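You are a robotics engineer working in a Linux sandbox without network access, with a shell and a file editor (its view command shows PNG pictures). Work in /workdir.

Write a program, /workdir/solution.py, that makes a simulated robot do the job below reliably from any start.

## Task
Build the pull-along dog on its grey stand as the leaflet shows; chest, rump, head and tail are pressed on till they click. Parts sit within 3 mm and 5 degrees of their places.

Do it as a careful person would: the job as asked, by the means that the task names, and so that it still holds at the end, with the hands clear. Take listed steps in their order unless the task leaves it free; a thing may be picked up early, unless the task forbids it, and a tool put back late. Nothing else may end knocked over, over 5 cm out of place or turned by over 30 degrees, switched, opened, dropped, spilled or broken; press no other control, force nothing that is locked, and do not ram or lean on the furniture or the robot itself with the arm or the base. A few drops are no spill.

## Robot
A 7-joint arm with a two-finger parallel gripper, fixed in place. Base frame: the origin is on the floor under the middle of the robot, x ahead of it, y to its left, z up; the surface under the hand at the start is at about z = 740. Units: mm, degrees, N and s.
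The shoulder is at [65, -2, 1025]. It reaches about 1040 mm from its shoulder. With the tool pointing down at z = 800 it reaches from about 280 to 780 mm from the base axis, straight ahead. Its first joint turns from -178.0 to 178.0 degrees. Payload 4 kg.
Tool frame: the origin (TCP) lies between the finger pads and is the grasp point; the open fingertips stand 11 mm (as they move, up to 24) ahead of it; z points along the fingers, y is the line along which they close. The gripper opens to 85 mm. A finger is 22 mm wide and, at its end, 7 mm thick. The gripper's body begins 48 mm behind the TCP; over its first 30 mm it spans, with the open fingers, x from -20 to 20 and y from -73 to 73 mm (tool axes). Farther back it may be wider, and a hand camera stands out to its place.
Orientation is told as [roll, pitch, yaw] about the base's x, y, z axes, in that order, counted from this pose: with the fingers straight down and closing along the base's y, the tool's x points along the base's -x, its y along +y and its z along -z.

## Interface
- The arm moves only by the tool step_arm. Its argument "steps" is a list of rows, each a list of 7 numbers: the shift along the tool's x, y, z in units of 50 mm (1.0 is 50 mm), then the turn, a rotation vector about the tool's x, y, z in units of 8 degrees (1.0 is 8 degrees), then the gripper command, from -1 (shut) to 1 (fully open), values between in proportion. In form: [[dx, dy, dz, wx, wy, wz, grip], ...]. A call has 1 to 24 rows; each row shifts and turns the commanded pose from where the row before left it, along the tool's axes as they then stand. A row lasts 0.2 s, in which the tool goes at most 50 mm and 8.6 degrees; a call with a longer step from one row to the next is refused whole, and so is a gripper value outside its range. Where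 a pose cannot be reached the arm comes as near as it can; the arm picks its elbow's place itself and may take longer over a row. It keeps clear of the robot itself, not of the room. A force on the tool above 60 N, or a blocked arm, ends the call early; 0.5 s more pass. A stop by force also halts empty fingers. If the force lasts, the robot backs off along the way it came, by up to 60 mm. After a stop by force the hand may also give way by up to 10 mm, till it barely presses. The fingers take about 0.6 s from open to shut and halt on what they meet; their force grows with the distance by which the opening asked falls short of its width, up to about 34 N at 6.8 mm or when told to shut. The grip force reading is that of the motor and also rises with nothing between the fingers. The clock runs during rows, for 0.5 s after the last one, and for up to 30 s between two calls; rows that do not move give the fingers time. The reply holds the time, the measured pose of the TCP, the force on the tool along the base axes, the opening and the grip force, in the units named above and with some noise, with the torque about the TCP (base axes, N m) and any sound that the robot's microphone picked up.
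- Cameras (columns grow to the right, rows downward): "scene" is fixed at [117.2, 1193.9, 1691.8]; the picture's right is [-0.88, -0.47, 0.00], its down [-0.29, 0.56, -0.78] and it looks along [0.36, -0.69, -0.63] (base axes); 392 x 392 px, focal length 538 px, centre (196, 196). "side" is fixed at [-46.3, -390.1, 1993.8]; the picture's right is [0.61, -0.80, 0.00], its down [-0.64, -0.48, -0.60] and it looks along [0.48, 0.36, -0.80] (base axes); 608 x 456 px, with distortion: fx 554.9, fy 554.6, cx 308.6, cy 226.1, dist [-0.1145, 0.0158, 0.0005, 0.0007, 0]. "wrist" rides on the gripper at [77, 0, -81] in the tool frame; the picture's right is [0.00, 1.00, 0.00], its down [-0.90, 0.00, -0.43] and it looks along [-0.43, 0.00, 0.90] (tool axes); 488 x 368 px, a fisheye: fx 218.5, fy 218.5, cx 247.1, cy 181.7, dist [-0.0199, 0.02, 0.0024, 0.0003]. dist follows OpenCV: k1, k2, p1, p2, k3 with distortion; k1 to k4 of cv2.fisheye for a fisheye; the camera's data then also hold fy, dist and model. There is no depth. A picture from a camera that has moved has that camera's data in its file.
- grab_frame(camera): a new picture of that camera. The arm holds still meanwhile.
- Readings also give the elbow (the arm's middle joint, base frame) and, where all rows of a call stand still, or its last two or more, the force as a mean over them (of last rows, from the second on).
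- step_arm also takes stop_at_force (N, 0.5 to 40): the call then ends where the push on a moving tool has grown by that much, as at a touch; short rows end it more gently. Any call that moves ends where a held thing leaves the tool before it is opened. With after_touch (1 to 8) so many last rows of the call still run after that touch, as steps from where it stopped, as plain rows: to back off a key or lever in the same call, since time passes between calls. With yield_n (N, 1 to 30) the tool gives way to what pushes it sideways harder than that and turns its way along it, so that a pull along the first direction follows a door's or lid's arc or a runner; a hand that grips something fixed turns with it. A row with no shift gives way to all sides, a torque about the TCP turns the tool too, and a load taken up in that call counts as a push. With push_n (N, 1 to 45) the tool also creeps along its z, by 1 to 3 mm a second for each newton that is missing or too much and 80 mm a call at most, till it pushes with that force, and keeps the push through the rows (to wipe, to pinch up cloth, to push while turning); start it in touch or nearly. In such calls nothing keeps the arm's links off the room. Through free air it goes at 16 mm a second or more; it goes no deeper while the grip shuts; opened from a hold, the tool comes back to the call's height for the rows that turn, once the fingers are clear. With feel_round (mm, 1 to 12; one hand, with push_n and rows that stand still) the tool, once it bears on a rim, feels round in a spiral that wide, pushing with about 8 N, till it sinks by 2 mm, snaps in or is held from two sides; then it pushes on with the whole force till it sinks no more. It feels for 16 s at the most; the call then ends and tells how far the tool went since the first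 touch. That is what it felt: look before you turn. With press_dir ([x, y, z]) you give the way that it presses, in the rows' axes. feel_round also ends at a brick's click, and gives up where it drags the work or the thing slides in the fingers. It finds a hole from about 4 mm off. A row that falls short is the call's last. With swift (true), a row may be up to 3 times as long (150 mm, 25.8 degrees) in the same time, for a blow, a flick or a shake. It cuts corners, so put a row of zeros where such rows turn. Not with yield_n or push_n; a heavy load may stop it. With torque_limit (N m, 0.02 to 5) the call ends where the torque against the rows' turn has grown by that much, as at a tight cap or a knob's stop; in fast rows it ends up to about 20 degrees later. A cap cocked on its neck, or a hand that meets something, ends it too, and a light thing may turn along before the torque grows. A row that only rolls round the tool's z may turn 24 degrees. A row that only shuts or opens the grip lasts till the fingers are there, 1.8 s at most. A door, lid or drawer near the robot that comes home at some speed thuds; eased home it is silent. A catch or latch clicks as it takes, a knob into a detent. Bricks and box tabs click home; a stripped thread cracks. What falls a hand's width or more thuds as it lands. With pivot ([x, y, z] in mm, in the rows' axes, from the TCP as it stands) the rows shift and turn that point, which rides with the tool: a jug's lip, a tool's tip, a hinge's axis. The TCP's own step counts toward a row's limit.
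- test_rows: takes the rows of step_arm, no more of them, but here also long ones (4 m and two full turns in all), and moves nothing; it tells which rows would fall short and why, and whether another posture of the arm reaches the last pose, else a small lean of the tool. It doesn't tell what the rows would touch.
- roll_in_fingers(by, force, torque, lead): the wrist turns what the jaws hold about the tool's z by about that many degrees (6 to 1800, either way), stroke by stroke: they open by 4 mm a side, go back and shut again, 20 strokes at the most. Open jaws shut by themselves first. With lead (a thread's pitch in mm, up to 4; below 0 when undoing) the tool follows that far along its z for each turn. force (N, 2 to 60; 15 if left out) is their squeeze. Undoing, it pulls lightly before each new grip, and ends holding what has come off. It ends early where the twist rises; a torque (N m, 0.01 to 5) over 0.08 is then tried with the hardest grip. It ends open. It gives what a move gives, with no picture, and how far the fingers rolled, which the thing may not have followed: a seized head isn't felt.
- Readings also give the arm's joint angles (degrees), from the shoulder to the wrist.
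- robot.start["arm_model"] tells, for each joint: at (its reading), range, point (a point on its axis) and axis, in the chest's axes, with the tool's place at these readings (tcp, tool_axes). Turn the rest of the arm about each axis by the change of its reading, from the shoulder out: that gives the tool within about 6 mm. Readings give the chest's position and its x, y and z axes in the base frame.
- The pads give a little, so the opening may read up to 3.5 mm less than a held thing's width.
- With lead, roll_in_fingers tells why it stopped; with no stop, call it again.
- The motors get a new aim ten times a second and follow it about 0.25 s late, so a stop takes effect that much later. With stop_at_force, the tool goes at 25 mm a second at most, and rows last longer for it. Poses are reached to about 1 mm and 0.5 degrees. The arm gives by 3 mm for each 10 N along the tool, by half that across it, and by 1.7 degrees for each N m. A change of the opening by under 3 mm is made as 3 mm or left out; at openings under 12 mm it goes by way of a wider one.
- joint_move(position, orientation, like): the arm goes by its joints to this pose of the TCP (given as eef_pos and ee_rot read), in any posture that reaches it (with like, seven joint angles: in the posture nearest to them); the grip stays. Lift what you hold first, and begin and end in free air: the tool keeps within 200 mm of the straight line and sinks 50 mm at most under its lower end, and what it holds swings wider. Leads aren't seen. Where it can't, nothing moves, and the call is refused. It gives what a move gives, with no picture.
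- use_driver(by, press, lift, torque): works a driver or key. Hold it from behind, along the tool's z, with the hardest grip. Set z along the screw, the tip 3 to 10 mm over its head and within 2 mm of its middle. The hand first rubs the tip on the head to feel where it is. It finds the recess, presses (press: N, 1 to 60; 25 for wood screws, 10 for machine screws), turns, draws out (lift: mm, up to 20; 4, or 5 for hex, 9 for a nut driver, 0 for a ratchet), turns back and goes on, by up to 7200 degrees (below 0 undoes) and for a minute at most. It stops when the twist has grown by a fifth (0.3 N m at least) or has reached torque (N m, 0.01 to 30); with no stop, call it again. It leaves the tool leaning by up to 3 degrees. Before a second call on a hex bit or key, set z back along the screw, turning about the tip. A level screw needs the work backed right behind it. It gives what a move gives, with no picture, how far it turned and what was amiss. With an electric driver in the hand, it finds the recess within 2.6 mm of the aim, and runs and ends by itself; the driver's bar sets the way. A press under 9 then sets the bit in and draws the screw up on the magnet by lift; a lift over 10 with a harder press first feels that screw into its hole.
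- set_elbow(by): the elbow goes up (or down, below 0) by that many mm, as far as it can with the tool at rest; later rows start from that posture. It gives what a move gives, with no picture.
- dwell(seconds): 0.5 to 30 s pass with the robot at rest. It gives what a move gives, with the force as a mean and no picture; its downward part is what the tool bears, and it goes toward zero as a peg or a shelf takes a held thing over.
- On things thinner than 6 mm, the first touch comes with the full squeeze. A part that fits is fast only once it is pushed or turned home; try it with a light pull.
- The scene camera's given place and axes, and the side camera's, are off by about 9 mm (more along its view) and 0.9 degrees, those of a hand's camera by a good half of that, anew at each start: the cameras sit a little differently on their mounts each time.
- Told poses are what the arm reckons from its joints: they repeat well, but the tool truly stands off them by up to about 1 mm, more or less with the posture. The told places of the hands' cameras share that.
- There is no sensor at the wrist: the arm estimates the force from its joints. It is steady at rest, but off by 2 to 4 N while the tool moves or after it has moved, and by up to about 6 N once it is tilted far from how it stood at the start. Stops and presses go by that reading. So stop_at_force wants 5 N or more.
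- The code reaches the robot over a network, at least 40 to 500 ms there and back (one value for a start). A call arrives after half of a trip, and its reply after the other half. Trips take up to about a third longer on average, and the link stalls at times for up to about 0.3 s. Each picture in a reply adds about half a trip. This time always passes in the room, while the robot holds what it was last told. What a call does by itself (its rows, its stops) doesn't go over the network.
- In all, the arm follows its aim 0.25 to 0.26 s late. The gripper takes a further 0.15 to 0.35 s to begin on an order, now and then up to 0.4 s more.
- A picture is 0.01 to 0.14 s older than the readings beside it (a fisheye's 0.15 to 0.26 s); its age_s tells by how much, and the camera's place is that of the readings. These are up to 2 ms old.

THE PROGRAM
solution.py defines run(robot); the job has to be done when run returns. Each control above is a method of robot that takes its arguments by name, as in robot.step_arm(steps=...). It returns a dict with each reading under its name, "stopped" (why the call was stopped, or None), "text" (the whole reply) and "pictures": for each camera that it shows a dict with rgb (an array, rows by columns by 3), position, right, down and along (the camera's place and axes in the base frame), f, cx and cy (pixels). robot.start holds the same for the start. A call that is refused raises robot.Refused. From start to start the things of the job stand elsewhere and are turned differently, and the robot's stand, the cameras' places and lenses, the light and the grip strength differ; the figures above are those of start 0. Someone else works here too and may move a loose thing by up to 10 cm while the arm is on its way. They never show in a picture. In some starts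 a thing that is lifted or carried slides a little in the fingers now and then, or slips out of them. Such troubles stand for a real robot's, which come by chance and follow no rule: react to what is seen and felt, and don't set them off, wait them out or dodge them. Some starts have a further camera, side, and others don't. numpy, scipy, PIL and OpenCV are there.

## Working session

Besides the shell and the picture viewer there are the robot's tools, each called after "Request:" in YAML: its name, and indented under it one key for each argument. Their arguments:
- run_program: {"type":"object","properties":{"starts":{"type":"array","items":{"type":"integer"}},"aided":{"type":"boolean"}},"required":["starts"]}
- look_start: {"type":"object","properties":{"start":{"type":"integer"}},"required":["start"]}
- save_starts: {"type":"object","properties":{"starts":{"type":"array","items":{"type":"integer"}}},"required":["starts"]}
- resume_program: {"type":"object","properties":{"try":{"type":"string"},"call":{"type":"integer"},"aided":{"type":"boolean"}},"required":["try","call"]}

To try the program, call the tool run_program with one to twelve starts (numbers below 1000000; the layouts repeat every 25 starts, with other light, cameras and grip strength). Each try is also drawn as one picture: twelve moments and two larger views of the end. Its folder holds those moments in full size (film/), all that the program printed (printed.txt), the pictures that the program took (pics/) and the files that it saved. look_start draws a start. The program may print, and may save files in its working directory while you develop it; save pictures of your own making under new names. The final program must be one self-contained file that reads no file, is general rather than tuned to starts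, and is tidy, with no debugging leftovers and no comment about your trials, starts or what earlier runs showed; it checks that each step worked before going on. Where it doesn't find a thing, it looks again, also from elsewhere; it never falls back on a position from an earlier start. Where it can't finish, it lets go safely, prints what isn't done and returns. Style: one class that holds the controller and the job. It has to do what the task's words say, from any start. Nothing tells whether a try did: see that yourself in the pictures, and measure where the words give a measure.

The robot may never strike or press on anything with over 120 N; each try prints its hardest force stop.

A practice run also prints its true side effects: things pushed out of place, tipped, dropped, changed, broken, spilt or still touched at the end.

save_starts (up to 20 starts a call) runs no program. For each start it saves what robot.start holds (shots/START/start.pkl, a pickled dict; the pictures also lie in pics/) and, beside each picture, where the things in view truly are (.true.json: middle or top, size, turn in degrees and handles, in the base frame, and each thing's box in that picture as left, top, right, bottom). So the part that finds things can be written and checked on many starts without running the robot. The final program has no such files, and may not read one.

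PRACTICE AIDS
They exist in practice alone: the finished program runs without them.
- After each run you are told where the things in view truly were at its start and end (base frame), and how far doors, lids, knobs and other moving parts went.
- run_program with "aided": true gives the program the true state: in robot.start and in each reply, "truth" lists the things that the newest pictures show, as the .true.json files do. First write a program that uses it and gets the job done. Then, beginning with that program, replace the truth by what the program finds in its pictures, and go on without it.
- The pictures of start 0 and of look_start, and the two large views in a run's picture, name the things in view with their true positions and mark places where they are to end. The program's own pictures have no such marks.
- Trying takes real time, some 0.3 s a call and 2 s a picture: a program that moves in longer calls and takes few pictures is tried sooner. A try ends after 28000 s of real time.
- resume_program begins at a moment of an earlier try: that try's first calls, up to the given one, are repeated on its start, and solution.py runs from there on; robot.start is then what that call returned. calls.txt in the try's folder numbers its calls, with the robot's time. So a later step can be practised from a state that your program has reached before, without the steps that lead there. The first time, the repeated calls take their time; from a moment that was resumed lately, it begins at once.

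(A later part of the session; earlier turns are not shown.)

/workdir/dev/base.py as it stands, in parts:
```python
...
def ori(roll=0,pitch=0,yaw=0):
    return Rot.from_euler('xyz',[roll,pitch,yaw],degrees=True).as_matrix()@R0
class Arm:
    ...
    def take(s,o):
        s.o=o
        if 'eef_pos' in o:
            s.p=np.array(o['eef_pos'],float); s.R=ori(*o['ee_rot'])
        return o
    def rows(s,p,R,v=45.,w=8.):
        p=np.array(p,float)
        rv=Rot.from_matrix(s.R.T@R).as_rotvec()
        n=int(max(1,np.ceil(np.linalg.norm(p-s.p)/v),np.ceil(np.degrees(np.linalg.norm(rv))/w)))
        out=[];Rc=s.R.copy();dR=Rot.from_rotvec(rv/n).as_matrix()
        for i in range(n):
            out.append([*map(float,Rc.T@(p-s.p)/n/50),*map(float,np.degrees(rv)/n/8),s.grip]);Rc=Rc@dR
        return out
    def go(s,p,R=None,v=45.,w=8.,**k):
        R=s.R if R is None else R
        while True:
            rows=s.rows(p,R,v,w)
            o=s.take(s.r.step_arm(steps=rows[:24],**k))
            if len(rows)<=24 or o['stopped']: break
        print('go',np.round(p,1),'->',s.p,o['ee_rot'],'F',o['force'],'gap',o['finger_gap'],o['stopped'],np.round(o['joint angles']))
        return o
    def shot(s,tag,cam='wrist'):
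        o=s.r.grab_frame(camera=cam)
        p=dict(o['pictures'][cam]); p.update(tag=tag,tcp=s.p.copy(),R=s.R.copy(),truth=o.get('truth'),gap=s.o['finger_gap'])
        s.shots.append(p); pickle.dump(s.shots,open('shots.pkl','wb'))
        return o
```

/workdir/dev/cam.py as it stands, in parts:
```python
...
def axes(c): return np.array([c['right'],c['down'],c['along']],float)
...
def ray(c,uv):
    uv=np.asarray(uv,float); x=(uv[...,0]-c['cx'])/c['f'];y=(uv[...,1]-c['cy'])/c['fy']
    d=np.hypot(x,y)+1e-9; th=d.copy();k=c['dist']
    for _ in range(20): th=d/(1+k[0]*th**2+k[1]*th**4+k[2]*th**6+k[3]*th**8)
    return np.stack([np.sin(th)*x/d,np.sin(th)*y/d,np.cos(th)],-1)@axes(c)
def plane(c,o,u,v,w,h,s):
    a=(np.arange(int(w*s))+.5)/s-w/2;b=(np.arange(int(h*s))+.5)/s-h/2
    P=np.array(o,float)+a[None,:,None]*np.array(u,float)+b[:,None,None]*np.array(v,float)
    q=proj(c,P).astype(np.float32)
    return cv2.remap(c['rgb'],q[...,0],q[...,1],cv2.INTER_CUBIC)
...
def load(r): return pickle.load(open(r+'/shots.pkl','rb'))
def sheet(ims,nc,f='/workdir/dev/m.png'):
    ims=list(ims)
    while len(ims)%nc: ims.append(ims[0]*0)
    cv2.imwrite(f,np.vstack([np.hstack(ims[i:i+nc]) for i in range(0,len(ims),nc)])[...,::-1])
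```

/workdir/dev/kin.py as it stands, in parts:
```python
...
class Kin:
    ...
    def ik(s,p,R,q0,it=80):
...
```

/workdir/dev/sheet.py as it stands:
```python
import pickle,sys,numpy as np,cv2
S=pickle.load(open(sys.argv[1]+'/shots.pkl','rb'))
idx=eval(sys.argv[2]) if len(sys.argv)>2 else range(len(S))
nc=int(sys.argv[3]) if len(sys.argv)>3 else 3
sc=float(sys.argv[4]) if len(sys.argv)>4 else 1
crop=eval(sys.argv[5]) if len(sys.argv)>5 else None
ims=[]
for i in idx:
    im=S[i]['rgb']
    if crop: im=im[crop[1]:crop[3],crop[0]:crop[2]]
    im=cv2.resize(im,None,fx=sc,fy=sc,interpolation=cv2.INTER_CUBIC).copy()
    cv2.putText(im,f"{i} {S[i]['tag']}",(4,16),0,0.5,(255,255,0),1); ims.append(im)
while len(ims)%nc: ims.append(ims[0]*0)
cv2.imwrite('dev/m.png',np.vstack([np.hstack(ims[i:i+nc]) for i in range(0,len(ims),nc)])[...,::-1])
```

```bash
cd /workdir
cat > dev/ba.py <<'E'
import sys; sys.path.insert(0,'/workdir/dev')
from cam import *
from scipy.spatial.transform import Rotation as Rot
from scipy.optimize import least_squares
np.set_printoptions(precision=3,suppress=True,linewidth=150)
S=load('/workdir/runs/006_start9')+load('/workdir/runs/004_start9')+load('/workdir/runs/005_start9')
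for c in S[:6]: print(c['R'].T@(c['position']-c['tcp']),(axes(c)@c['R']).ravel())
sift=cv2.SIFT_create(3000,contrastThreshold=0.015,enable_precise_upscale=True)
K=[]
for c in S:
    g=cv2.cvtColor(c['rgb'],cv2.COLOR_RGB2GRAY); m=np.zeros_like(g); cv2.circle(m,(247,182),228,255,-1); m[215:,:]=0; m[215:300,180:315]=255
    k,d=sift.detectAndCompute(g,m); K.append((np.array([x.pt for x in k]),d))
bf=cv2.BFMatcher(); I=[];J=[];A=[];B=[]
for i in range(len(S)):
  for j in range(i):
    b=S[j]['position']-S[i]['position']
    if np.linalg.norm(b)>300 or np.linalg.norm(b)<20: continue
    mm=[m for m,n in bf.knnMatch(K[i][1],K[j][1],k=2) if m.distance<0.7*n.distance]
    if len(mm)<8: continue
    a=ray(S[i],K[i][0][[m.queryIdx for m in mm]]);bb=ray(S[j],K[j][0][[m.trainIdx for m in mm]])
    n=np.cross(a,b);n/=np.linalg.norm(n,axis=1)[:,None]
    ok=np.abs((n*bb).sum(1))<0.06
    if ok.sum()<8: continue
    I+=[i]*ok.sum();J+=[j]*ok.sum();A+=list(a[ok]@axes(S[i]).T);B+=list(bb[ok]@axes(S[j]).T)
I,J,A,B=map(np.array,(I,J,A,B));print(len(I))
AX=np.array([axes(c).T for c in S]);PO=np.array([c['position'] for c in S])
def res(x):
    R=AX@Rot.from_rotvec(x[3:6]/57.3).as_matrix();P=PO+AX@x[:3]
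    if len(x)>6:
        e=x[6:].reshape(-1,6);P=P+e[:,:3];R=Rot.from_rotvec(e[:,3:]/57.3).as_matrix()@R
    a=np.einsum('nij,nj->ni',R[I],A);b=np.einsum('nij,nj->ni',R[J],B);t=P[J]-P[I];t/=np.linalg.norm(t,axis=1)[:,None]
    na=np.cross(t,a);nb=np.cross(t,b)
    r=218*(na*b).sum(1)/np.sqrt((na**2).sum(1)+(nb**2).sum(1))/0.3
    r=np.sign(r)*np.sqrt(np.log1p(r*r))
    return r if len(x)==6 else np.r_[r,(e/[.4,.4,.4,.07,.07,.07]).ravel()]
x=least_squares(res,np.zeros(6)).x;print(x,np.median(np.abs(res(x))))
x=least_squares(res,np.r_[x,np.zeros(6*len(S))],max_nfev=12).x;print(x[:6],np.median(np.abs(res(x)[:len(I)])),x[6:].reshape(-1,6).std(0))
np.save('/workdir/dev/ba9.npy',x)
E
time python3 dev/ba.py
```

```text
[ 77.417   0.492 -81.042] [-0.001  1.    -0.001 -0.903 -0.001 -0.429 -0.429  0.     0.903]
[ 77.462   0.191 -81.58 ] [-0.     1.    -0.001 -0.903 -0.001 -0.43  -0.43   0.     0.903]
[ 76.961   0.911 -81.604] [-0.001  1.    -0.001 -0.903 -0.002 -0.43  -0.43   0.     0.903]
[ 77.45   -0.284 -81.795] [-0.001  1.    -0.    -0.903 -0.001 -0.429 -0.429  0.     0.903]
[ 77.44    0.089 -81.766] [-0.001  1.    -0.001 -0.903 -0.001 -0.43  -0.43   0.     0.903]
[ 76.464   0.637 -81.47 ] [-0.001  1.     0.    -0.902 -0.001 -0.431 -0.431 -0.001  0.902]
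18577
[-0.021 -0.474  4.479  0.324  0.36   0.351] 0.8085618514655076
[0.232 0.039 4.364 0.484 0.306 0.337] 0.6050363844987257 [0.261 0.203 0.29  0.028 0.085 0.034]
real	0m56.085s
user	1m8.878s
sys	0m4.363s
```

```bash
cd /workdir; cat dev/base.py dev/kin.py > solution.py; cat >> solution.py <<'E'
def run(robot):
    a=Arm(robot); k=Kin(robot.start)
    np.set_printoptions(precision=2,suppress=True)
    def show(t,o): a.take(o); print(t,o['t'],o['eef_pos'],o['ee_rot'],o['force'],o['stopped'])
    p=np.array([600,90,900.]);R=ori(0,0,90)
    q=k.ik(p,R,[8,40,0,80,0,60,-90]);print(q)
    o=robot.joint_move(position=list(p),orientation=[0,0,90],like=list(map(float,q)));show('jm',o);print(o['text'])
    for i in range(3): show('dw',robot.dwell(seconds=0.5))
    for i in range(3):
        c=robot.grab_frame(camera='wrist')['pictures']['wrist'];print(c['position'],c['along'],c['age_s'])
    for i in range(3): show('zero',robot.step_arm(steps=[[0,0,0,0,0,0,1]]))
    for d in ([40,0,0],[0,40,0],[0,0,-40],[0,0,0]):
        for i in range(4):
            show(str(d),robot.step_arm(steps=a.rows(p+d,R)))
        show('dw',robot.dwell(seconds=0.5))
    for i in range(6): show('tiny',robot.step_arm(steps=[[0.2/50,0,0,0,0,0,1]]))
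    for d in ([40,0,0],[0,40,0],[0,0,-40],[0,0,0]):
        show('slow'+str(d),robot.step_arm(steps=a.rows(p+d,R,v=5)+[[0,0,0,0,0,0,1]]*3))
    for g in (0.5,0,-0.5,-0.75,-1,0,1):
        a.grip=g;o=robot.step_arm(steps=[[0,0,0,0,0,0,g]]);a.take(o);print(g,o['t'],o['finger_gap'],o['gripper_force']);a.shot('g%s'%g)
    print(robot.test_rows(steps=[[0,0,0,0,0,20,1]])['text'])
E
```

```text
(no output)
```

Request:
run_program:
  starts: [9]

```text
start 9: the program ran to its end; ended at 82 s after 55 calls; force stops 0; side effects: none; picture: runs/007_start9/film.png
truly, at the start (base frame, mm): toy chassis middle [521.0, 280.0, 755.0], turned 75.0 degrees; pair of toy wheels middle [656.0, 199.0, 762.0], turned -96.0 degrees; pair of toy wheels middle [649.0, 421.0, 762.0], turned -98.0 degrees; toy collar middle [518.0, 545.0, 745.0], turned 156.0 degrees; toy ear middle [751.0, -184.0, 746.0], turned -101.0 degrees; toy ear middle [700.0, -177.0, 746.0], turned -117.0 degrees; toy dog chest middle [500.0, -48.0, 760.0], turned -83.0 degrees; spotted toy rump middle [405.0, -251.0, 762.0], turned 72.0 degrees; toy dog head middle [509.0, 103.0, 761.0], turned 131.0 degrees; toy tail middle [610.0, -366.0, 811.0], turned -116.0 degrees; pull-along dog leaflet middle [861.0, 117.0, 873.0], turned -88.0 degrees; peg block middle [632.0, -321.0, 765.0], turned -116.0 degrees
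truly, at the end (base frame, mm): toy chassis middle [521.0, 280.0, 755.0], turned 75.0 degrees; pair of toy wheels middle [656.0, 199.0, 762.0], turned -96.0 degrees; pair of toy wheels middle [649.0, 421.0, 762.0], turned -98.0 degrees; toy collar middle [518.0, 545.0, 745.0], turned 156.0 degrees; toy ear middle [751.0, -184.0, 746.0], turned -101.0 degrees; toy ear middle [700.0, -177.0, 746.0], turned -117.0 degrees; toy dog chest middle [500.0, -48.0, 760.0], turned -83.0 degrees; spotted toy rump middle [405.0, -251.0, 762.0], turned 72.0 degrees; toy dog head middle [509.0, 103.0, 761.0], turned 131.0 degrees; toy tail middle [610.0, -366.0, 811.0], turned -116.0 degrees; pull-along dog leaflet middle [861.0, 117.0, 873.0], turned -88.0 degrees; peg block middle [632.0, -321.0, 765.0], turned -116.0 degrees
, 0, 0] 17.1 [639.9, 89.4, 900.0] [-0.1, 0.1, 90.1] [-0.3, -1.9, 0.5] None
[40, 0, 0] 18.3 [639.2, 89.9, 900.2] [0.3, -0.2, 89.6] [0.6, -1.7, 0.1] None
[40, 0, 0] 19.6 [640.6, 90.5, 900.0] [-0.1, 0.1, 90.1] [0.9, -2.5, -1.3] None
dw 21.2 [640.6, 90.4, 900.0] [-0.1, 0.1, 90.1] [0.7, -2.5, -1.6] None
[0, 40, 0] 22.7 [599.8, 130.1, 900.1] [-0.2, 0.2, 90.1] [0.1, -1.1, 1.2] None
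[0, 40, 0] 24.0 [599.9, 130.3, 899.7] [0.0, -0.7, 90.1] [0.2, -2.0, 0.7] None
[0, 40, 0] 25.2 [600.0, 129.3, 900.3] [0.3, 0.3, 89.7] [-0.3, -1.6, -0.3] None
[0, 40, 0] 26.4 [600.8, 130.2, 898.8] [-0.1, -0.2, 90.2] [-0.1, -2.0, 0.3] None
dw 27.9 [600.7, 130.2, 898.8] [-0.1, -0.2, 90.2] [-0.2, -2.0, 0.1] None
[0, 0, -40] 29.2 [598.8, 89.8, 860.9] [-0.3, 0.2, 90.1] [0.3, -1.5, 0.6] None
[0, 0, -40] 30.5 [600.4, 90.1, 860.1] [0.1, 0.0, 89.6] [-0.7, -1.0, 0.1] None
[0, 0, -40] 31.8 [600.4, 90.1, 860.1] [0.1, 0.0, 90.2] [-0.3, -1.2, 0.3] None
[0, 0, -40] 33.0 [600.4, 90.1, 860.1] [0.1, 0.0, 90.2] [-0.3, -1.0, 0.0] None
dw 34.5 [600.4, 90.1, 860.1] [0.1, 0.0, 90.2] [-0.4, -1.4, -0.1] None
[0, 0, 0] 36.0 [599.7, 89.7, 900.0] [-0.2, 0.0, 89.6] [-0.1, -0.6, 0.3] None
[0, 0, 0] 37.2 [599.7, 89.6, 899.9] [-0.1, 0.0, 90.1] [-0.8, -1.3, 0.0] None
[0, 0, 0] 38.4 [600.1, 90.3, 899.6] [-0.1, 0.0, 90.1] [-1.0, -1.8, -0.7] None
[0, 0, 0] 39.6 [600.2, 90.2, 899.7] [-0.1, 0.0, 90.1] [-1.0, -1.9, -0.6] None
dw 41.1 [600.2, 90.2, 899.6] [-0.1, 0.0, 90.1] [-1.1, -1.8, -0.5] None
tiny 42.3 [600.2, 90.2, 899.6] [-0.1, 0.0, 90.1] [-0.7, -1.9, -0.5] None
tiny 43.5 [599.8, 89.7, 899.9] [-0.1, 0.0, 90.1] [-1.0, -1.5, -0.5] None
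tiny 44.7 [599.7, 89.7, 899.8] [-0.1, 0.0, 90.1] [-0.9, -1.4, -0.3] None
tiny 46.0 [599.7, 89.8, 899.9] [-0.1, 0.0, 90.1] [-0.8, -1.2, -0.7] None
tiny 47.2 [599.7, 89.7, 899.9] [-0.1, 0.0, 90.1] [-1.0, -1.3, -0.3] None
tiny 48.4 [599.7, 89.8, 899.9] [-0.1, 0.0, 90.1] [-0.9, -1.1, -0.2] None
slow[40, 0, 0] 51.8 [639.7, 88.7, 900.1] [0.6, 0.1, 90.1] [0.2, -0.9, 0.5] None
slow[0, 40, 0] 55.9 [600.6, 130.0, 900.2] [-0.2, 0.0, 89.6] [-0.1, -1.3, 0.0] None
slow[0, 0, -40] 59.9 [600.6, 90.7, 860.3] [-0.2, 0.0, 90.1] [-0.8, -2.3, 0.6] None
slow[0, 0, 0] 63.2 [600.0, 89.5, 900.2] [0.2, -0.3, 90.1] [-0.3, -0.6, -0.1] None
0.5 64.8 64.3 0.1
0 67.2 42.5 0.1
-0.5 69.5 21.1 0.0
-0.75 71.8 10.3 0.1
-1 74.3 0.0 23.8
0 77.0 42.5 0.1
1 80.1 85.2 0.0
would fall short: row 1 (row 1: joint 6, 7 at its end (1 is at the shoulder); short by 2.0 mm and 34.0 degrees; another posture of the arm reaches the last pose)
```

```bash
cd /workdir; head -42 runs/007_start9/printed.txt; python3 dev/sheet.py runs/007_start9 "[0,1,2,4,5,6]" 3 1.2
```

```text
[ 10.49  39.22   2.13  77.45  -1.51  63.36 -98.17]
jm 4.2 [599.4, 89.6, 899.3] [0.0, 0.1, 90.2] [-1.5, -2.1, 0.4] None
t: 4.2
eef_pos: [599.4, 89.6, 899.3]
ee_rot: [0.0, 0.1, 90.2]
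force: [-1.5, -2.1, 0.4]
ft_torque: [0.17, -0.32, 0.19]
finger_gap: 85.2
gripper_force: 0.0
joint angles: [11.5, 39.2, 3.9, 77.7, -2.6, 63.2, -97.2]
elbow: [321.9, 48.1, 1350.8]
chest position: [0.1, 0.2, 1024.8]
chest axes: [[1.0, 0.0, 0.0], [0.0, 1.0, 0.0], [0.0, 0.0, 1.0]]
dw 5.8 [599.5, 89.7, 899.8] [-0.1, 0.1, 90.1] [-1.2, -1.7, 0.6] None
dw 7.2 [599.5, 89.7, 899.8] [-0.1, 0.1, 90.1] [-1.5, -1.7, 0.5] None
dw 8.8 [599.5, 89.7, 899.8] [-0.1, 0.1, 90.1] [-1.4, -1.9, 0.6] None
[599.   13.1 981.7] [ 0.    0.43 -0.9 ] 0.199
[599.   13.1 981.7] [ 0.    0.43 -0.9 ] 0.198
[599.   13.1 981.7] [ 0.    0.43 -0.9 ] 0.194
zero 12.2 [599.5, 89.7, 899.8] [-0.1, 0.1, 90.1] [-1.3, -1.9, 0.6] None
zero 13.5 [599.5, 89.7, 899.8] [-0.1, 0.1, 90.1] [-1.3, -1.8, 0.5] None
zero 14.8 [599.5, 89.7, 899.8] [-0.1, 0.1, 90.1] [-1.3, -1.8, 0.6] None
[40, 0, 0] 16.0 [640.9, 90.4, 900.3] [0.1, 0.1, 90.1] [0.2, -1.7, 1.2] None
[40, 0, 0] 17.1 [639.9, 89.4, 900.0] [-0.1, 0.1, 90.1] [-0.3, -1.9, 0.5] None
[40, 0, 0] 18.3 [639.2, 89.9, 900.2] [0.3, -0.2, 89.6] [0.6, -1.7, 0.1] None
[40, 0, 0] 19.6 [640.6, 90.5, 900.0] [-0.1, 0.1, 90.1] [0.9, -2.5, -1.3] None
dw 21.2 [640.6, 90.4, 900.0] [-0.1, 0.1, 90.1] [0.7, -2.5, -1.6] None
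[0, 40, 0] 22.7 [599.8, 130.1, 900.1] [-0.2, 0.2, 90.1] [0.1, -1.1, 1.2] None
[0, 40, 0] 24.0 [599.9, 130.3, 899.7] [0.0, -0.7, 90.1] [0.2, -2.0, 0.7] None
[0, 40, 0] 25.2 [600.0, 129.3, 900.3] [0.3, 0.3, 89.7] [-0.3, -1.6, -0.3] None
[0, 40, 0] 26.4 [600.8, 130.2, 898.8] [-0.1, -0.2, 90.2] [-0.1, -2.0, 0.3] None
dw 27.9 [600.7, 130.2, 898.8] [-0.1, -0.2, 90.2] [-0.2, -2.0, 0.1] None
[0, 0, -40] 29.2 [598.8, 89.8, 860.9] [-0.3, 0.2, 90.1] [0.3, -1.5, 0.6] None
[0, 0, -40] 30.5 [600.4, 90.1, 860.1] [0.1, 0.0, 89.6] [-0.7, -1.0, 0.1] None
[0, 0, -40] 31.8 [600.4, 90.1, 860.1] [0.1, 0.0, 90.2] [-0.3, -1.2, 0.3] None
[0, 0, -40] 33.0 [600.4, 90.1, 860.1] [0.1, 0.0, 90.2] [-0.3, -1.0, 0.0] None
dw 34.5 [600.4, 90.1, 860.1] [0.1, 0.0, 90.2] [-0.4, -1.4, -0.1] None
[0, 0, 0] 36.0 [599.7, 89.7, 900.0] [-0.2, 0.0, 89.6] [-0.1, -0.6, 0.3] None
[0, 0, 0] 37.2 [599.7, 89.6, 899.9] [-0.1, 0.0, 90.1] [-0.8, -1.3, 0.0] None
[0, 0, 0] 38.4 [600.1, 90.3, 899.6] [-0.1, 0.0, 90.1] [-1.0, -1.8, -0.7] None
[0, 0, 0] 39.6 [600.2, 90.2, 899.7] [-0.1, 0.0, 90.1] [-1.0, -1.9, -0.6] None
dw 41.1 [600.2, 90.2, 899.6] [-0.1, 0.0, 90.1] [-1.1, -1.8, -0.5] None
```

View /workdir/dev/m.png

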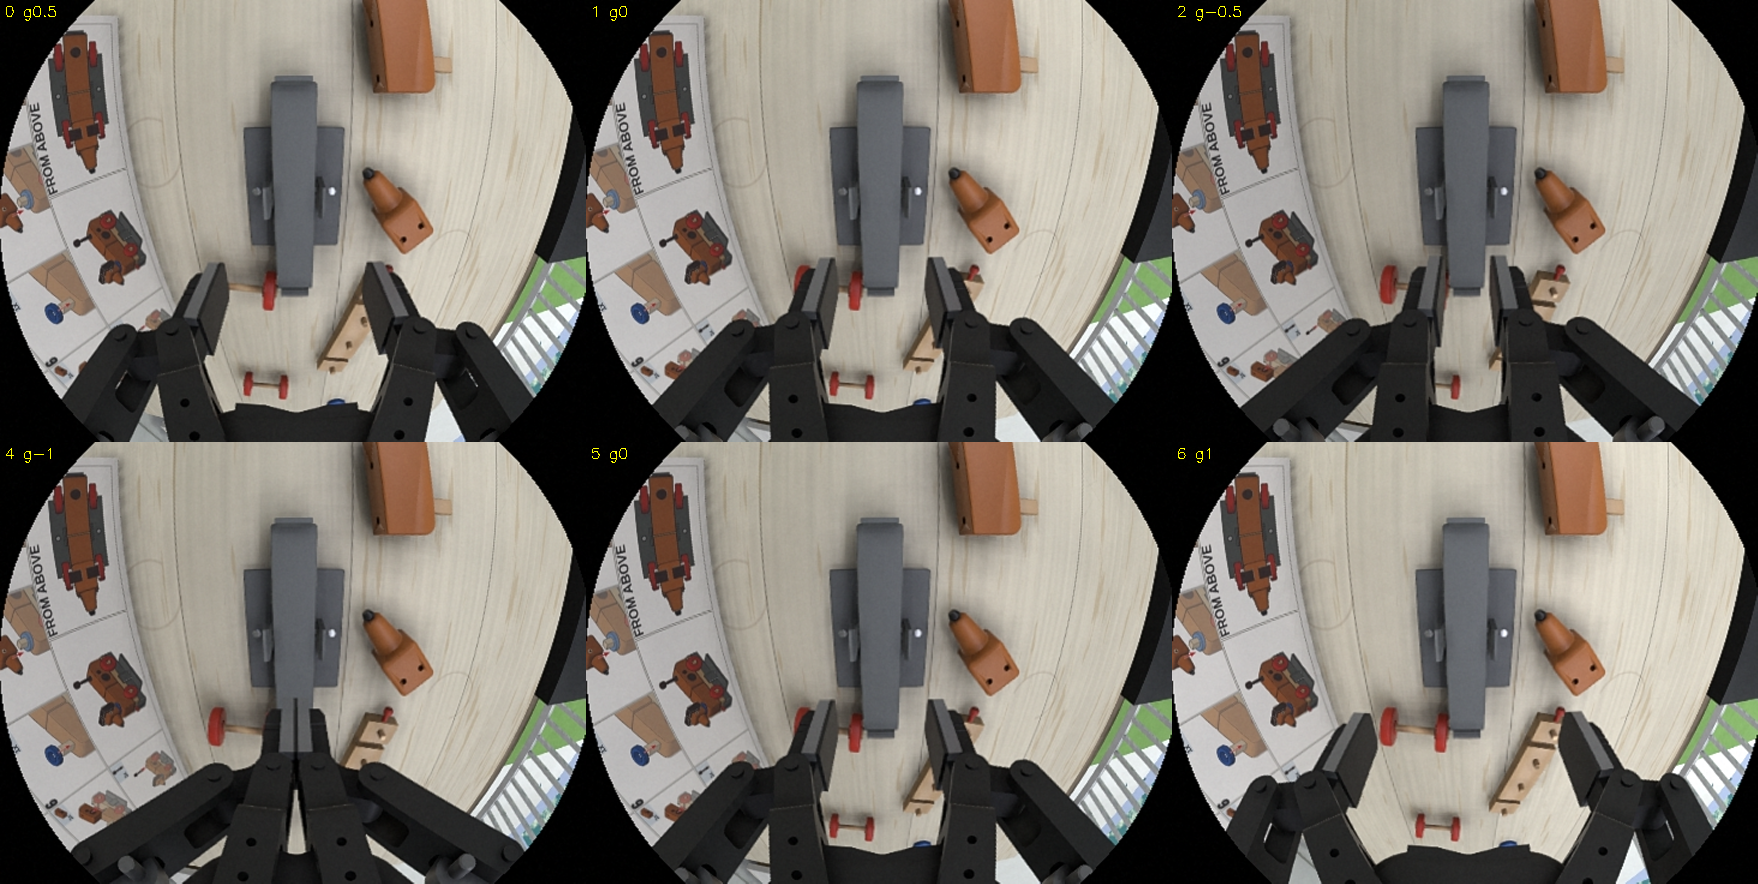

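```bash
cd /workdir; python3 - <<'E'
import sys; sys.path.insert(0,'/workdir/dev')
from cam import *
from scipy.spatial.transform import Rotation as Rot
np.set_printoptions(precision=2,suppress=True,linewidth=150)
S=load('/workdir/runs/006_start9')+load('/workdir/runs/004_start9')+load('/workdir/runs/005_start9')
A=np.vstack([np.hstack([c['R'],np.eye(3)]) for c in S]);b=np.hstack([c['position']-c['tcp'] for c in S])
x=np.linalg.lstsq(A,b,rcond=None)[0];print(x,(A@x-b).reshape(-1,3).std(0))
x0=np.linalg.lstsq(A[:,:3],b,rcond=None)[0];r=(b-A[:,:3]@x0).reshape(-1,3);print(x0,r.std(0))
for i in range(0,len(S),3): print(S[i]['tcp'],r[i],np.degrees(Rot.from_matrix((axes(S[i])@S[i]['R']).T@(axes(S[0])@S[0]['R'])).as_rotvec()))
R0=np.diag([-1.,1,-1])
for n in range(0,40,4):
    d=pickle.load(open(f'shots/{n}/start.pkl','rb'));c=d['pictures']['wrist'];R=Rot.from_euler('xyz',d['ee_rot'],degrees=True).as_matrix()@R0
    print(R.T@(c['position']-d['eef_pos']),np.round((axes(c)@R).ravel(),4)*100)
E
```

```text
[ 76.89   0.08 -81.54  -0.64   0.18   0.01] [0.2  0.32 0.22]
[ 77.22   0.28 -81.69] [0.25 0.4  0.26]
[674.2  92.6 864.2] [-0.41  0.15 -0.55] [-0. -0. -0.]
[626.3  65.4 888.6] [-0.5  -0.35  0.11] [ 0.01 -0.02 -0.  ]
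[586.3 316.1 824.3] [-0.62  0.13 -0.21] [-0.01 -0.08 -0.  ]
[549.6 262.  889. ] [-0.45 -0.29 -0.05] [ 0.06 -0.03 -0.04]
[599.8 375.  909. ] [-0.3   0.23 -0.24] [ 0.01 -0.06  0.  ]
[660.1 429.3 871.8] [-0.08 -0.18  0.2 ] [ 0.06 -0.07 -0.03]
[616.7 448.5 920.4] [-0.36  0.34 -0.45] [ 0.03 -0.    0.04]
[526.4 550.4 861.1] [-0.31  0.5  -0.16] [ 0.02 -0.03 -0.  ]
[581.2 118.4 824.5] [-0.21 -0.37 -0.47] [-0.01 -0.04  0.02]
[532.1  63.6 886.4] [-0.73 -0.26 -0.22] [ 0.04 -0.03 -0.  ]
[573.2 -56.3 823. ] [-0.59 -0.25 -0.4 ] [ 0.02 -0.09  0.01]
[510.1 -96.4 879.5] [-0.72 -0.12  0.05] [ 0.03 -0.01  0.03]
[ 467.1 -290.6  821.5] [-0.55 -0.01 -0.37] [ 0.02 -0.02  0.03]
[ 394.5 -301.5  823.3] [-0.99 -0.29 -0.12] [ 0.1  -0.04  0.03]
[ 601.5 -337.   901.1] [-0.55 -0.09 -0.13] [-0.   -0.    0.05]
[ 622.6 -372.2  889.6] [-0.72 -0.48 -0.15] [ 0.05 -0.05  0.02]
[ 673.9 -284.8  916.2] [-0.33 -0.08 -0.33] [ 0.07 -0.07  0.08]
[ 737.5 -190.5  887.9] [-0.61 -0.16  0.06] [ 0.09 -0.02  0.05]
[ 560.   117.  1060.1] [-0.18 -0.07  0.07] [ 0.04  0.05 -0.  ]
[ 800.1   69.7 1019.1] [-0.92  0.09  0.99] [-0.02 -0.03  0.02]
[765.4 168.3 951.4] [-0.26  0.48  0.08] [ 0.08  0.02 -0.06]
[730.6 267.7 881.1] [-0.39 -0.33 -0.02] [ 0.13 -0.06 -0.  ]
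[730.1 -31.1 880.1] [-0.56  0.43  0.08] [ 0.28 -0.07  0.03]
[ 864.8   66.9 1001.8] [-0.37 -0.04  0.01] [ 0.1  -0.03  0.02]
[820.5 172.6 927.6] [ 0.01 -0.04  0.31] [ 0.1  -0.05  0.01]
[781.5 276.4 862. ] [-0.19 -0.62  0.41] [ 0.03 -0.02  0.03]
[792.7 -34.1 863.1] [-0.49 -0.4  -0.29] [ 0.21 -0.06  0.02]
[ 76.4   -0.61 -81.4 ] [ -0.1  100.     0.01 -90.27  -0.09 -43.02 -43.02  -0.05  90.27]
[ 76.9   1.  -81.4] [ -0.06 100.     0.03 -90.32  -0.03 -42.93 -42.93  -0.05  90.32]
[ 76.4    0.57 -81.3 ] [ -0.16 100.     0.05 -90.39  -0.11 -42.76 -42.76  -0.11  90.39]
[ 76.4  -0.5 -81.6] [  0.07 100.     0.04 -90.23   0.08 -43.1  -43.1   -0.01  90.23]
[ 76.2    0.26 -81.7 ] [ -0.01 100.    -0.04 -90.26  -0.04 -43.05 -43.05   0.03  90.26]
[ 76.1    0.13 -81.3 ] [ -0.   100.    -0.09 -90.26  -0.03 -43.04 -43.04   0.08  90.26]
[ 76.44   0.4  -81.67] [  0.1  100.     0.07 -90.19   0.12 -43.19 -43.19  -0.01  90.19]
[ 76.5   -0.63 -81.5 ] [  0.01 100.     0.16 -90.34   0.09 -42.88 -42.88  -0.14  90.34]
[ 77.3    0.64 -81.6 ] [  0.02 100.     0.21 -90.25   0.11 -43.07 -43.07  -0.18  90.25]
[ 77.4    0.36 -81.4 ] [  0.11 100.    -0.18 -90.3    0.03 -42.95 -42.95   0.21  90.3 ]
```

```bash
cd /workdir; cat >> dev/cam.py <<'E'
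from scipy.spatial.transform import Rotation as Rot
def cal9():
    S=load('/workdir/runs/006_start9'); x=np.load('/workdir/dev/ba9.npy'); e=x[6:].reshape(-1,6)
    for c,ei in zip(S,e):
        A=axes(c).T; c['position']=c['position']+A@x[:3]+ei[:3]
        A=Rot.from_rotvec(ei[3:]/57.3).as_matrix()@A@Rot.from_rotvec(x[3:6]/57.3).as_matrix()
        c['right'],c['down'],c['along']=A.T
    return S
def grid(im,w,h,s,step=10):
    im=im.copy()
    for a in range(-200,201,step):
        x=int((a+w/2)*s);y=int((h/2-a)*s)
        if 0<=x<im.shape[1]:
            im[::4,x]=(0,255,255) if a else (255,0,255); cv2.putText(im,str(a),(x+2,10),0,0.35,(0,0,255),1) if a%20==0 else 0
        if 0<=y<im.shape[0]:
            im[y,::4]=(0,255,255) if a else (255,0,255); cv2.putText(im,str(a),(2,y-2),0,0.35,(0,0,255),1) if a%20==0 else 0
    return im
def tri(S,obs):
    A=0;b=0
    for i,uv in obs:
        d=ray(S[i],np.array(uv,float));M=np.eye(3)-np.outer(d,d);A=A+M;b=b+M@S[i]['position']
    return np.linalg.solve(A,b)
E
python3 - <<'E'
import sys; sys.path.insert(0,'/workdir/dev')
from cam import *
S=cal9()
def top(idx,c,yaw,z,w,h,s):
    u=[np.cos(np.radians(yaw)),np.sin(np.radians(yaw)),0];v=[u[1],-u[0],0]
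    return grid(np.mean([plane(S[i],[c[0],c[1],z],u,v,w,h,s) for i in idx],0).astype(np.uint8),w,h,s)
ims=[top([0,1,2,3,5],[605,88],90,z,230,110,3.6) for z in (744,764,770,778)]+[top([6,7,8,9,11],[521,280],75,z,230,110,3.6) for z in (758,770)]
sheet(ims,2)
E
```

```text
(no output)
```

View /workdir/dev/m.png

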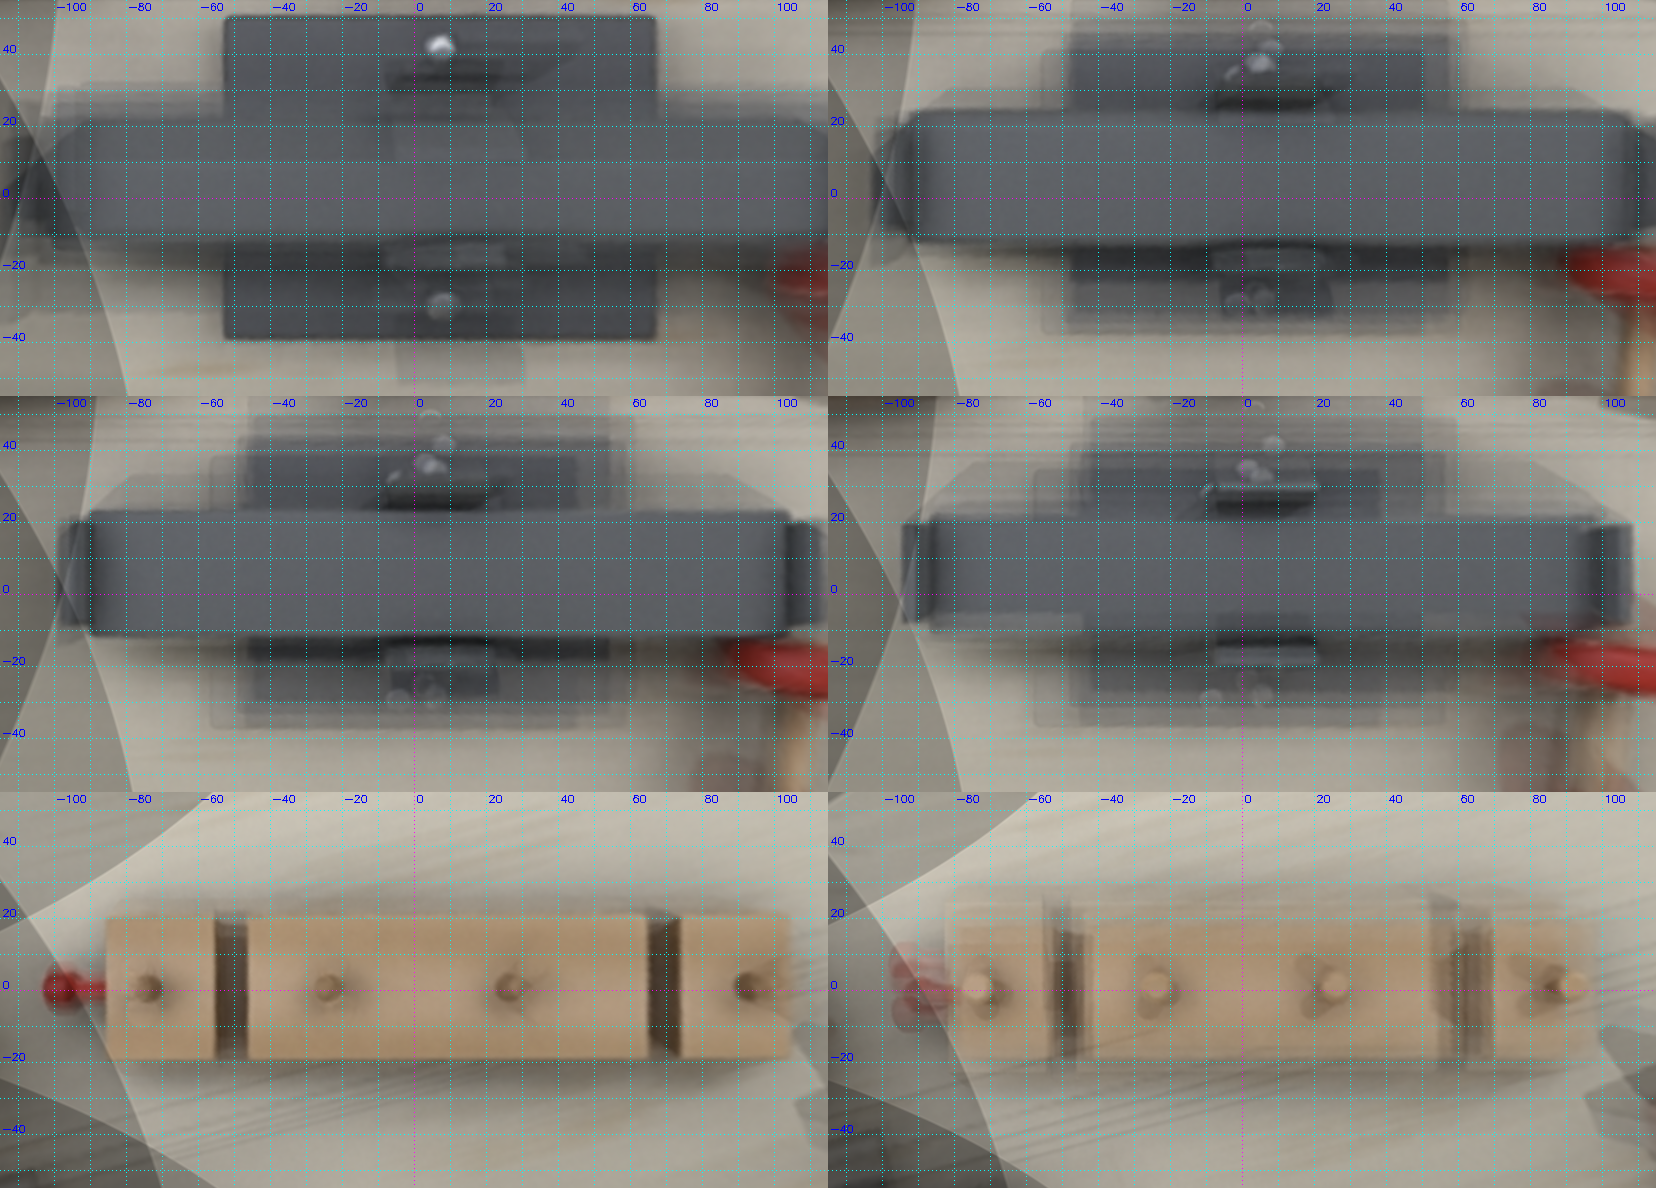

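```bash
cd /workdir; cat >> dev/cam.py <<'E'
def pl(S,idx,c,u,v,w,h,s):
    return grid(np.mean([plane(S[i],c,u,-np.array(v),w,h,s) for i in idx],0).astype(np.uint8),w,h,s)
def uv(yaw): 
    a=np.radians(yaw); return np.array([np.cos(a),np.sin(a),0]),np.array([-np.sin(a),np.cos(a),0]),np.array([0,0,1.])
E
python3 - <<'E'
import sys; sys.path.insert(0,'/workdir/dev')
from cam import *
S=cal9();W,H,s=110,84,5
ims=[]
x,y,z=uv(131);ims+=[pl(S,[24,26,27,29],[509,103,782],x,y,W,H,s),pl(S,[24,26,27,29],[509,103,756],x,y,W,H,s),pl(S,[25],np.array([509,103,761])+20*y*np.sign(y@(S[25]['position']-[509,103,0])),x,z,W,H,s)]
x,y,z=uv(-83);ims+=[pl(S,[30,32,33,35],[500,-48,780],x,y,W,H,s),pl(S,[30,31,32,33,35],[500,-48,767],x,y,W,H,s)]
x,y,z=uv(72);ims+=[pl(S,[36,38,39,40,41],[405,-251,784],x,y,W,H,s),pl(S,[37],np.array([405,-251,762])+20*y,x,z,W,H,s)]
x,y,z=uv(-98);ims+=[pl(S,[14],[649,421,762],x,y,W,H,s)]
x,y,z=uv(-116);ims+=[pl(S,[43],[610,-366,811],x,z,W,H,s),pl(S,[42,43,44,45,47],[620,-345,790],x,y,W,H,s)]
x,y,z=uv(-117);t=np.radians(28);w=-y*np.cos(t)+z*np.sin(t)
ims+=[pl(S,[48,49,50,51,53],[700,-177,753],x,y*np.cos(t)+z*np.sin(t),W,H,s),pl(S,[48,49,50,51,53],[700,-177,753],x,y*np.cos(t)-z*np.sin(t),W,H,s)]
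sheet(ims,3)
E
```

```text
(no output)
```

View /workdir/dev/m.png

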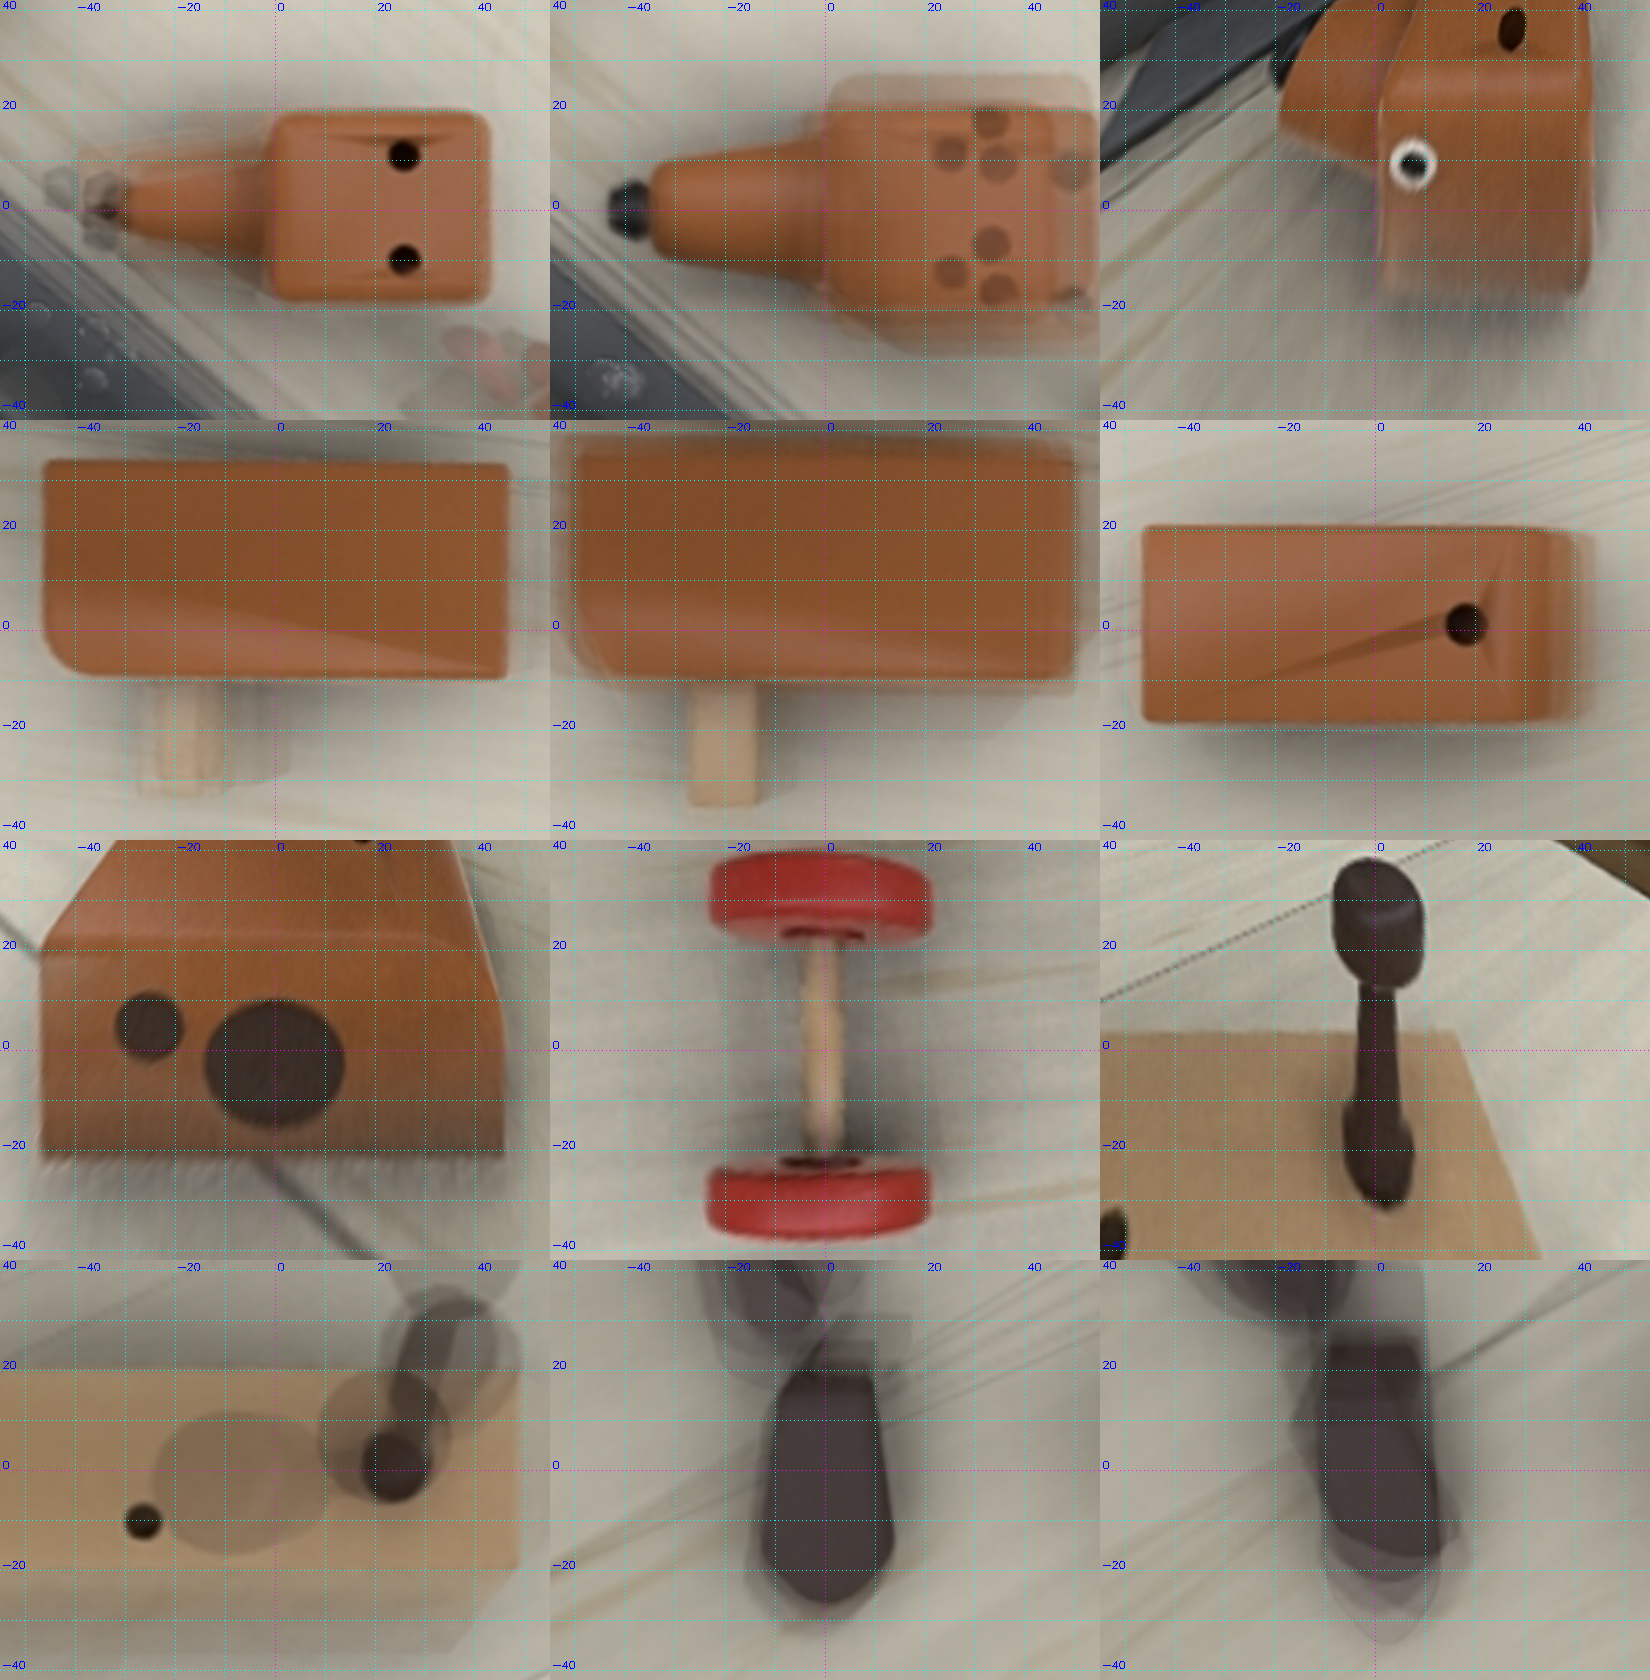

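```bash
cd /workdir
cat > dev/cik.py <<'E'
def cik(p,R,psi=0):
    S=np.array([60,0,1024.8]);a,b=420.8,314.3
    W=p-309.5*R[:,2]-S;d=np.linalg.norm(W);u=W/d
    if d>a+b: return None
    j4=np.pi-np.arccos((a*a+b*b-d*d)/(2*a*b));al=np.arccos((a*a+d*d-b*b)/(2*a*d))
    s=np.cross([0,0,1],u);s/=np.linalg.norm(s);up=np.cross(u,s);psi=np.radians(psi)
    E=a*(np.cos(al)*u+np.sin(al)*(np.cos(psi)*up+np.sin(psi)*s))
    j1=np.arctan2(E[1],E[0]);j2=np.arccos(E[2]/a)
    R2=Rot.from_euler('ZY',[j1,j2]).as_matrix();f=R2.T@(W-E);j3=-np.arctan2(f[1],f[0])
    M=(R2@Rot.from_euler('ZY',[-j3,j4]).as_matrix()).T@R@np.diag([-1,-1,1.])
    return np.degrees([j1,j2,j3,j4,-np.arctan2(M[1,2],M[0,2]),np.arccos(M[2,2]),-np.arctan2(M[2,1],-M[2,0])])
def best(p,R):
    for psi in (0,15,-15,30,-30,45,-45):
        q=cik(np.array(p,float),R,psi)
        if q is not None and abs(q[6])<160 and 12<q[5]<112 and 10<q[3]<140: return q
def jm(a,p,R):
    q=best(p,R)
    if q is None: print('no ik',p); return False
    e=Rot.from_matrix(R@R0).as_euler('xyz',degrees=True)
    try: o=a.take(a.r.joint_move(position=list(map(float,p)),orientation=list(map(float,e)),like=list(map(float,q))))
    except a.r.Refused as x: print('refused',x); return False
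    print('jm',np.round(p),o['t'],np.round(q),np.round(o['joint angles']),o['stopped']); return True
E
cat dev/base.py dev/cik.py > solution.py; cat >> solution.py <<'E'
def run(robot):
    a=Arm(robot)
    T=[]
    for y in (-300,50,400):
        jm(a,[480,y,1020],ori(0,0,180+np.degrees(np.arctan2(y,480))*0.5)); a.take(robot.dwell(seconds=0.5)); o=a.shot('over'); T+=o['truth']
    ears=[t for t in T if t['name']=='toy ear']
    e=max(ears,key=lambda t:abs(t['tilt']-62)-t['centre'][0]/1000); P=np.array(e['centre']);print(e)
    def view(R,off,d,tag):
        look=R@np.array([-np.sin(np.radians(off)),0,np.cos(np.radians(off))])
        tcp=P-look*d-R@np.array([77,0,-81])
        if jm(a,[tcp[0],tcp[1],920],R):
            a.go(tcp,R,stop_at_force=10) if tcp[2]<810 else a.go(tcp,R)
            a.take(robot.dwell(seconds=0.5)); a.shot(tag); a.go([tcp[0],tcp[1],920])
    for yaw,p in ((90,0),(-90,0),(180,0),(90,-25),(-90,-25),(20,-25),(135,-25),(-135,-25)):
        view(ori(0,p,yaw),20,150,'ear')
    if e['tilt']==62:
        for yaw in (-20,5,30): view(ori(0,-42,yaw),23,115,'low')
E
```

```text
(no output)
```

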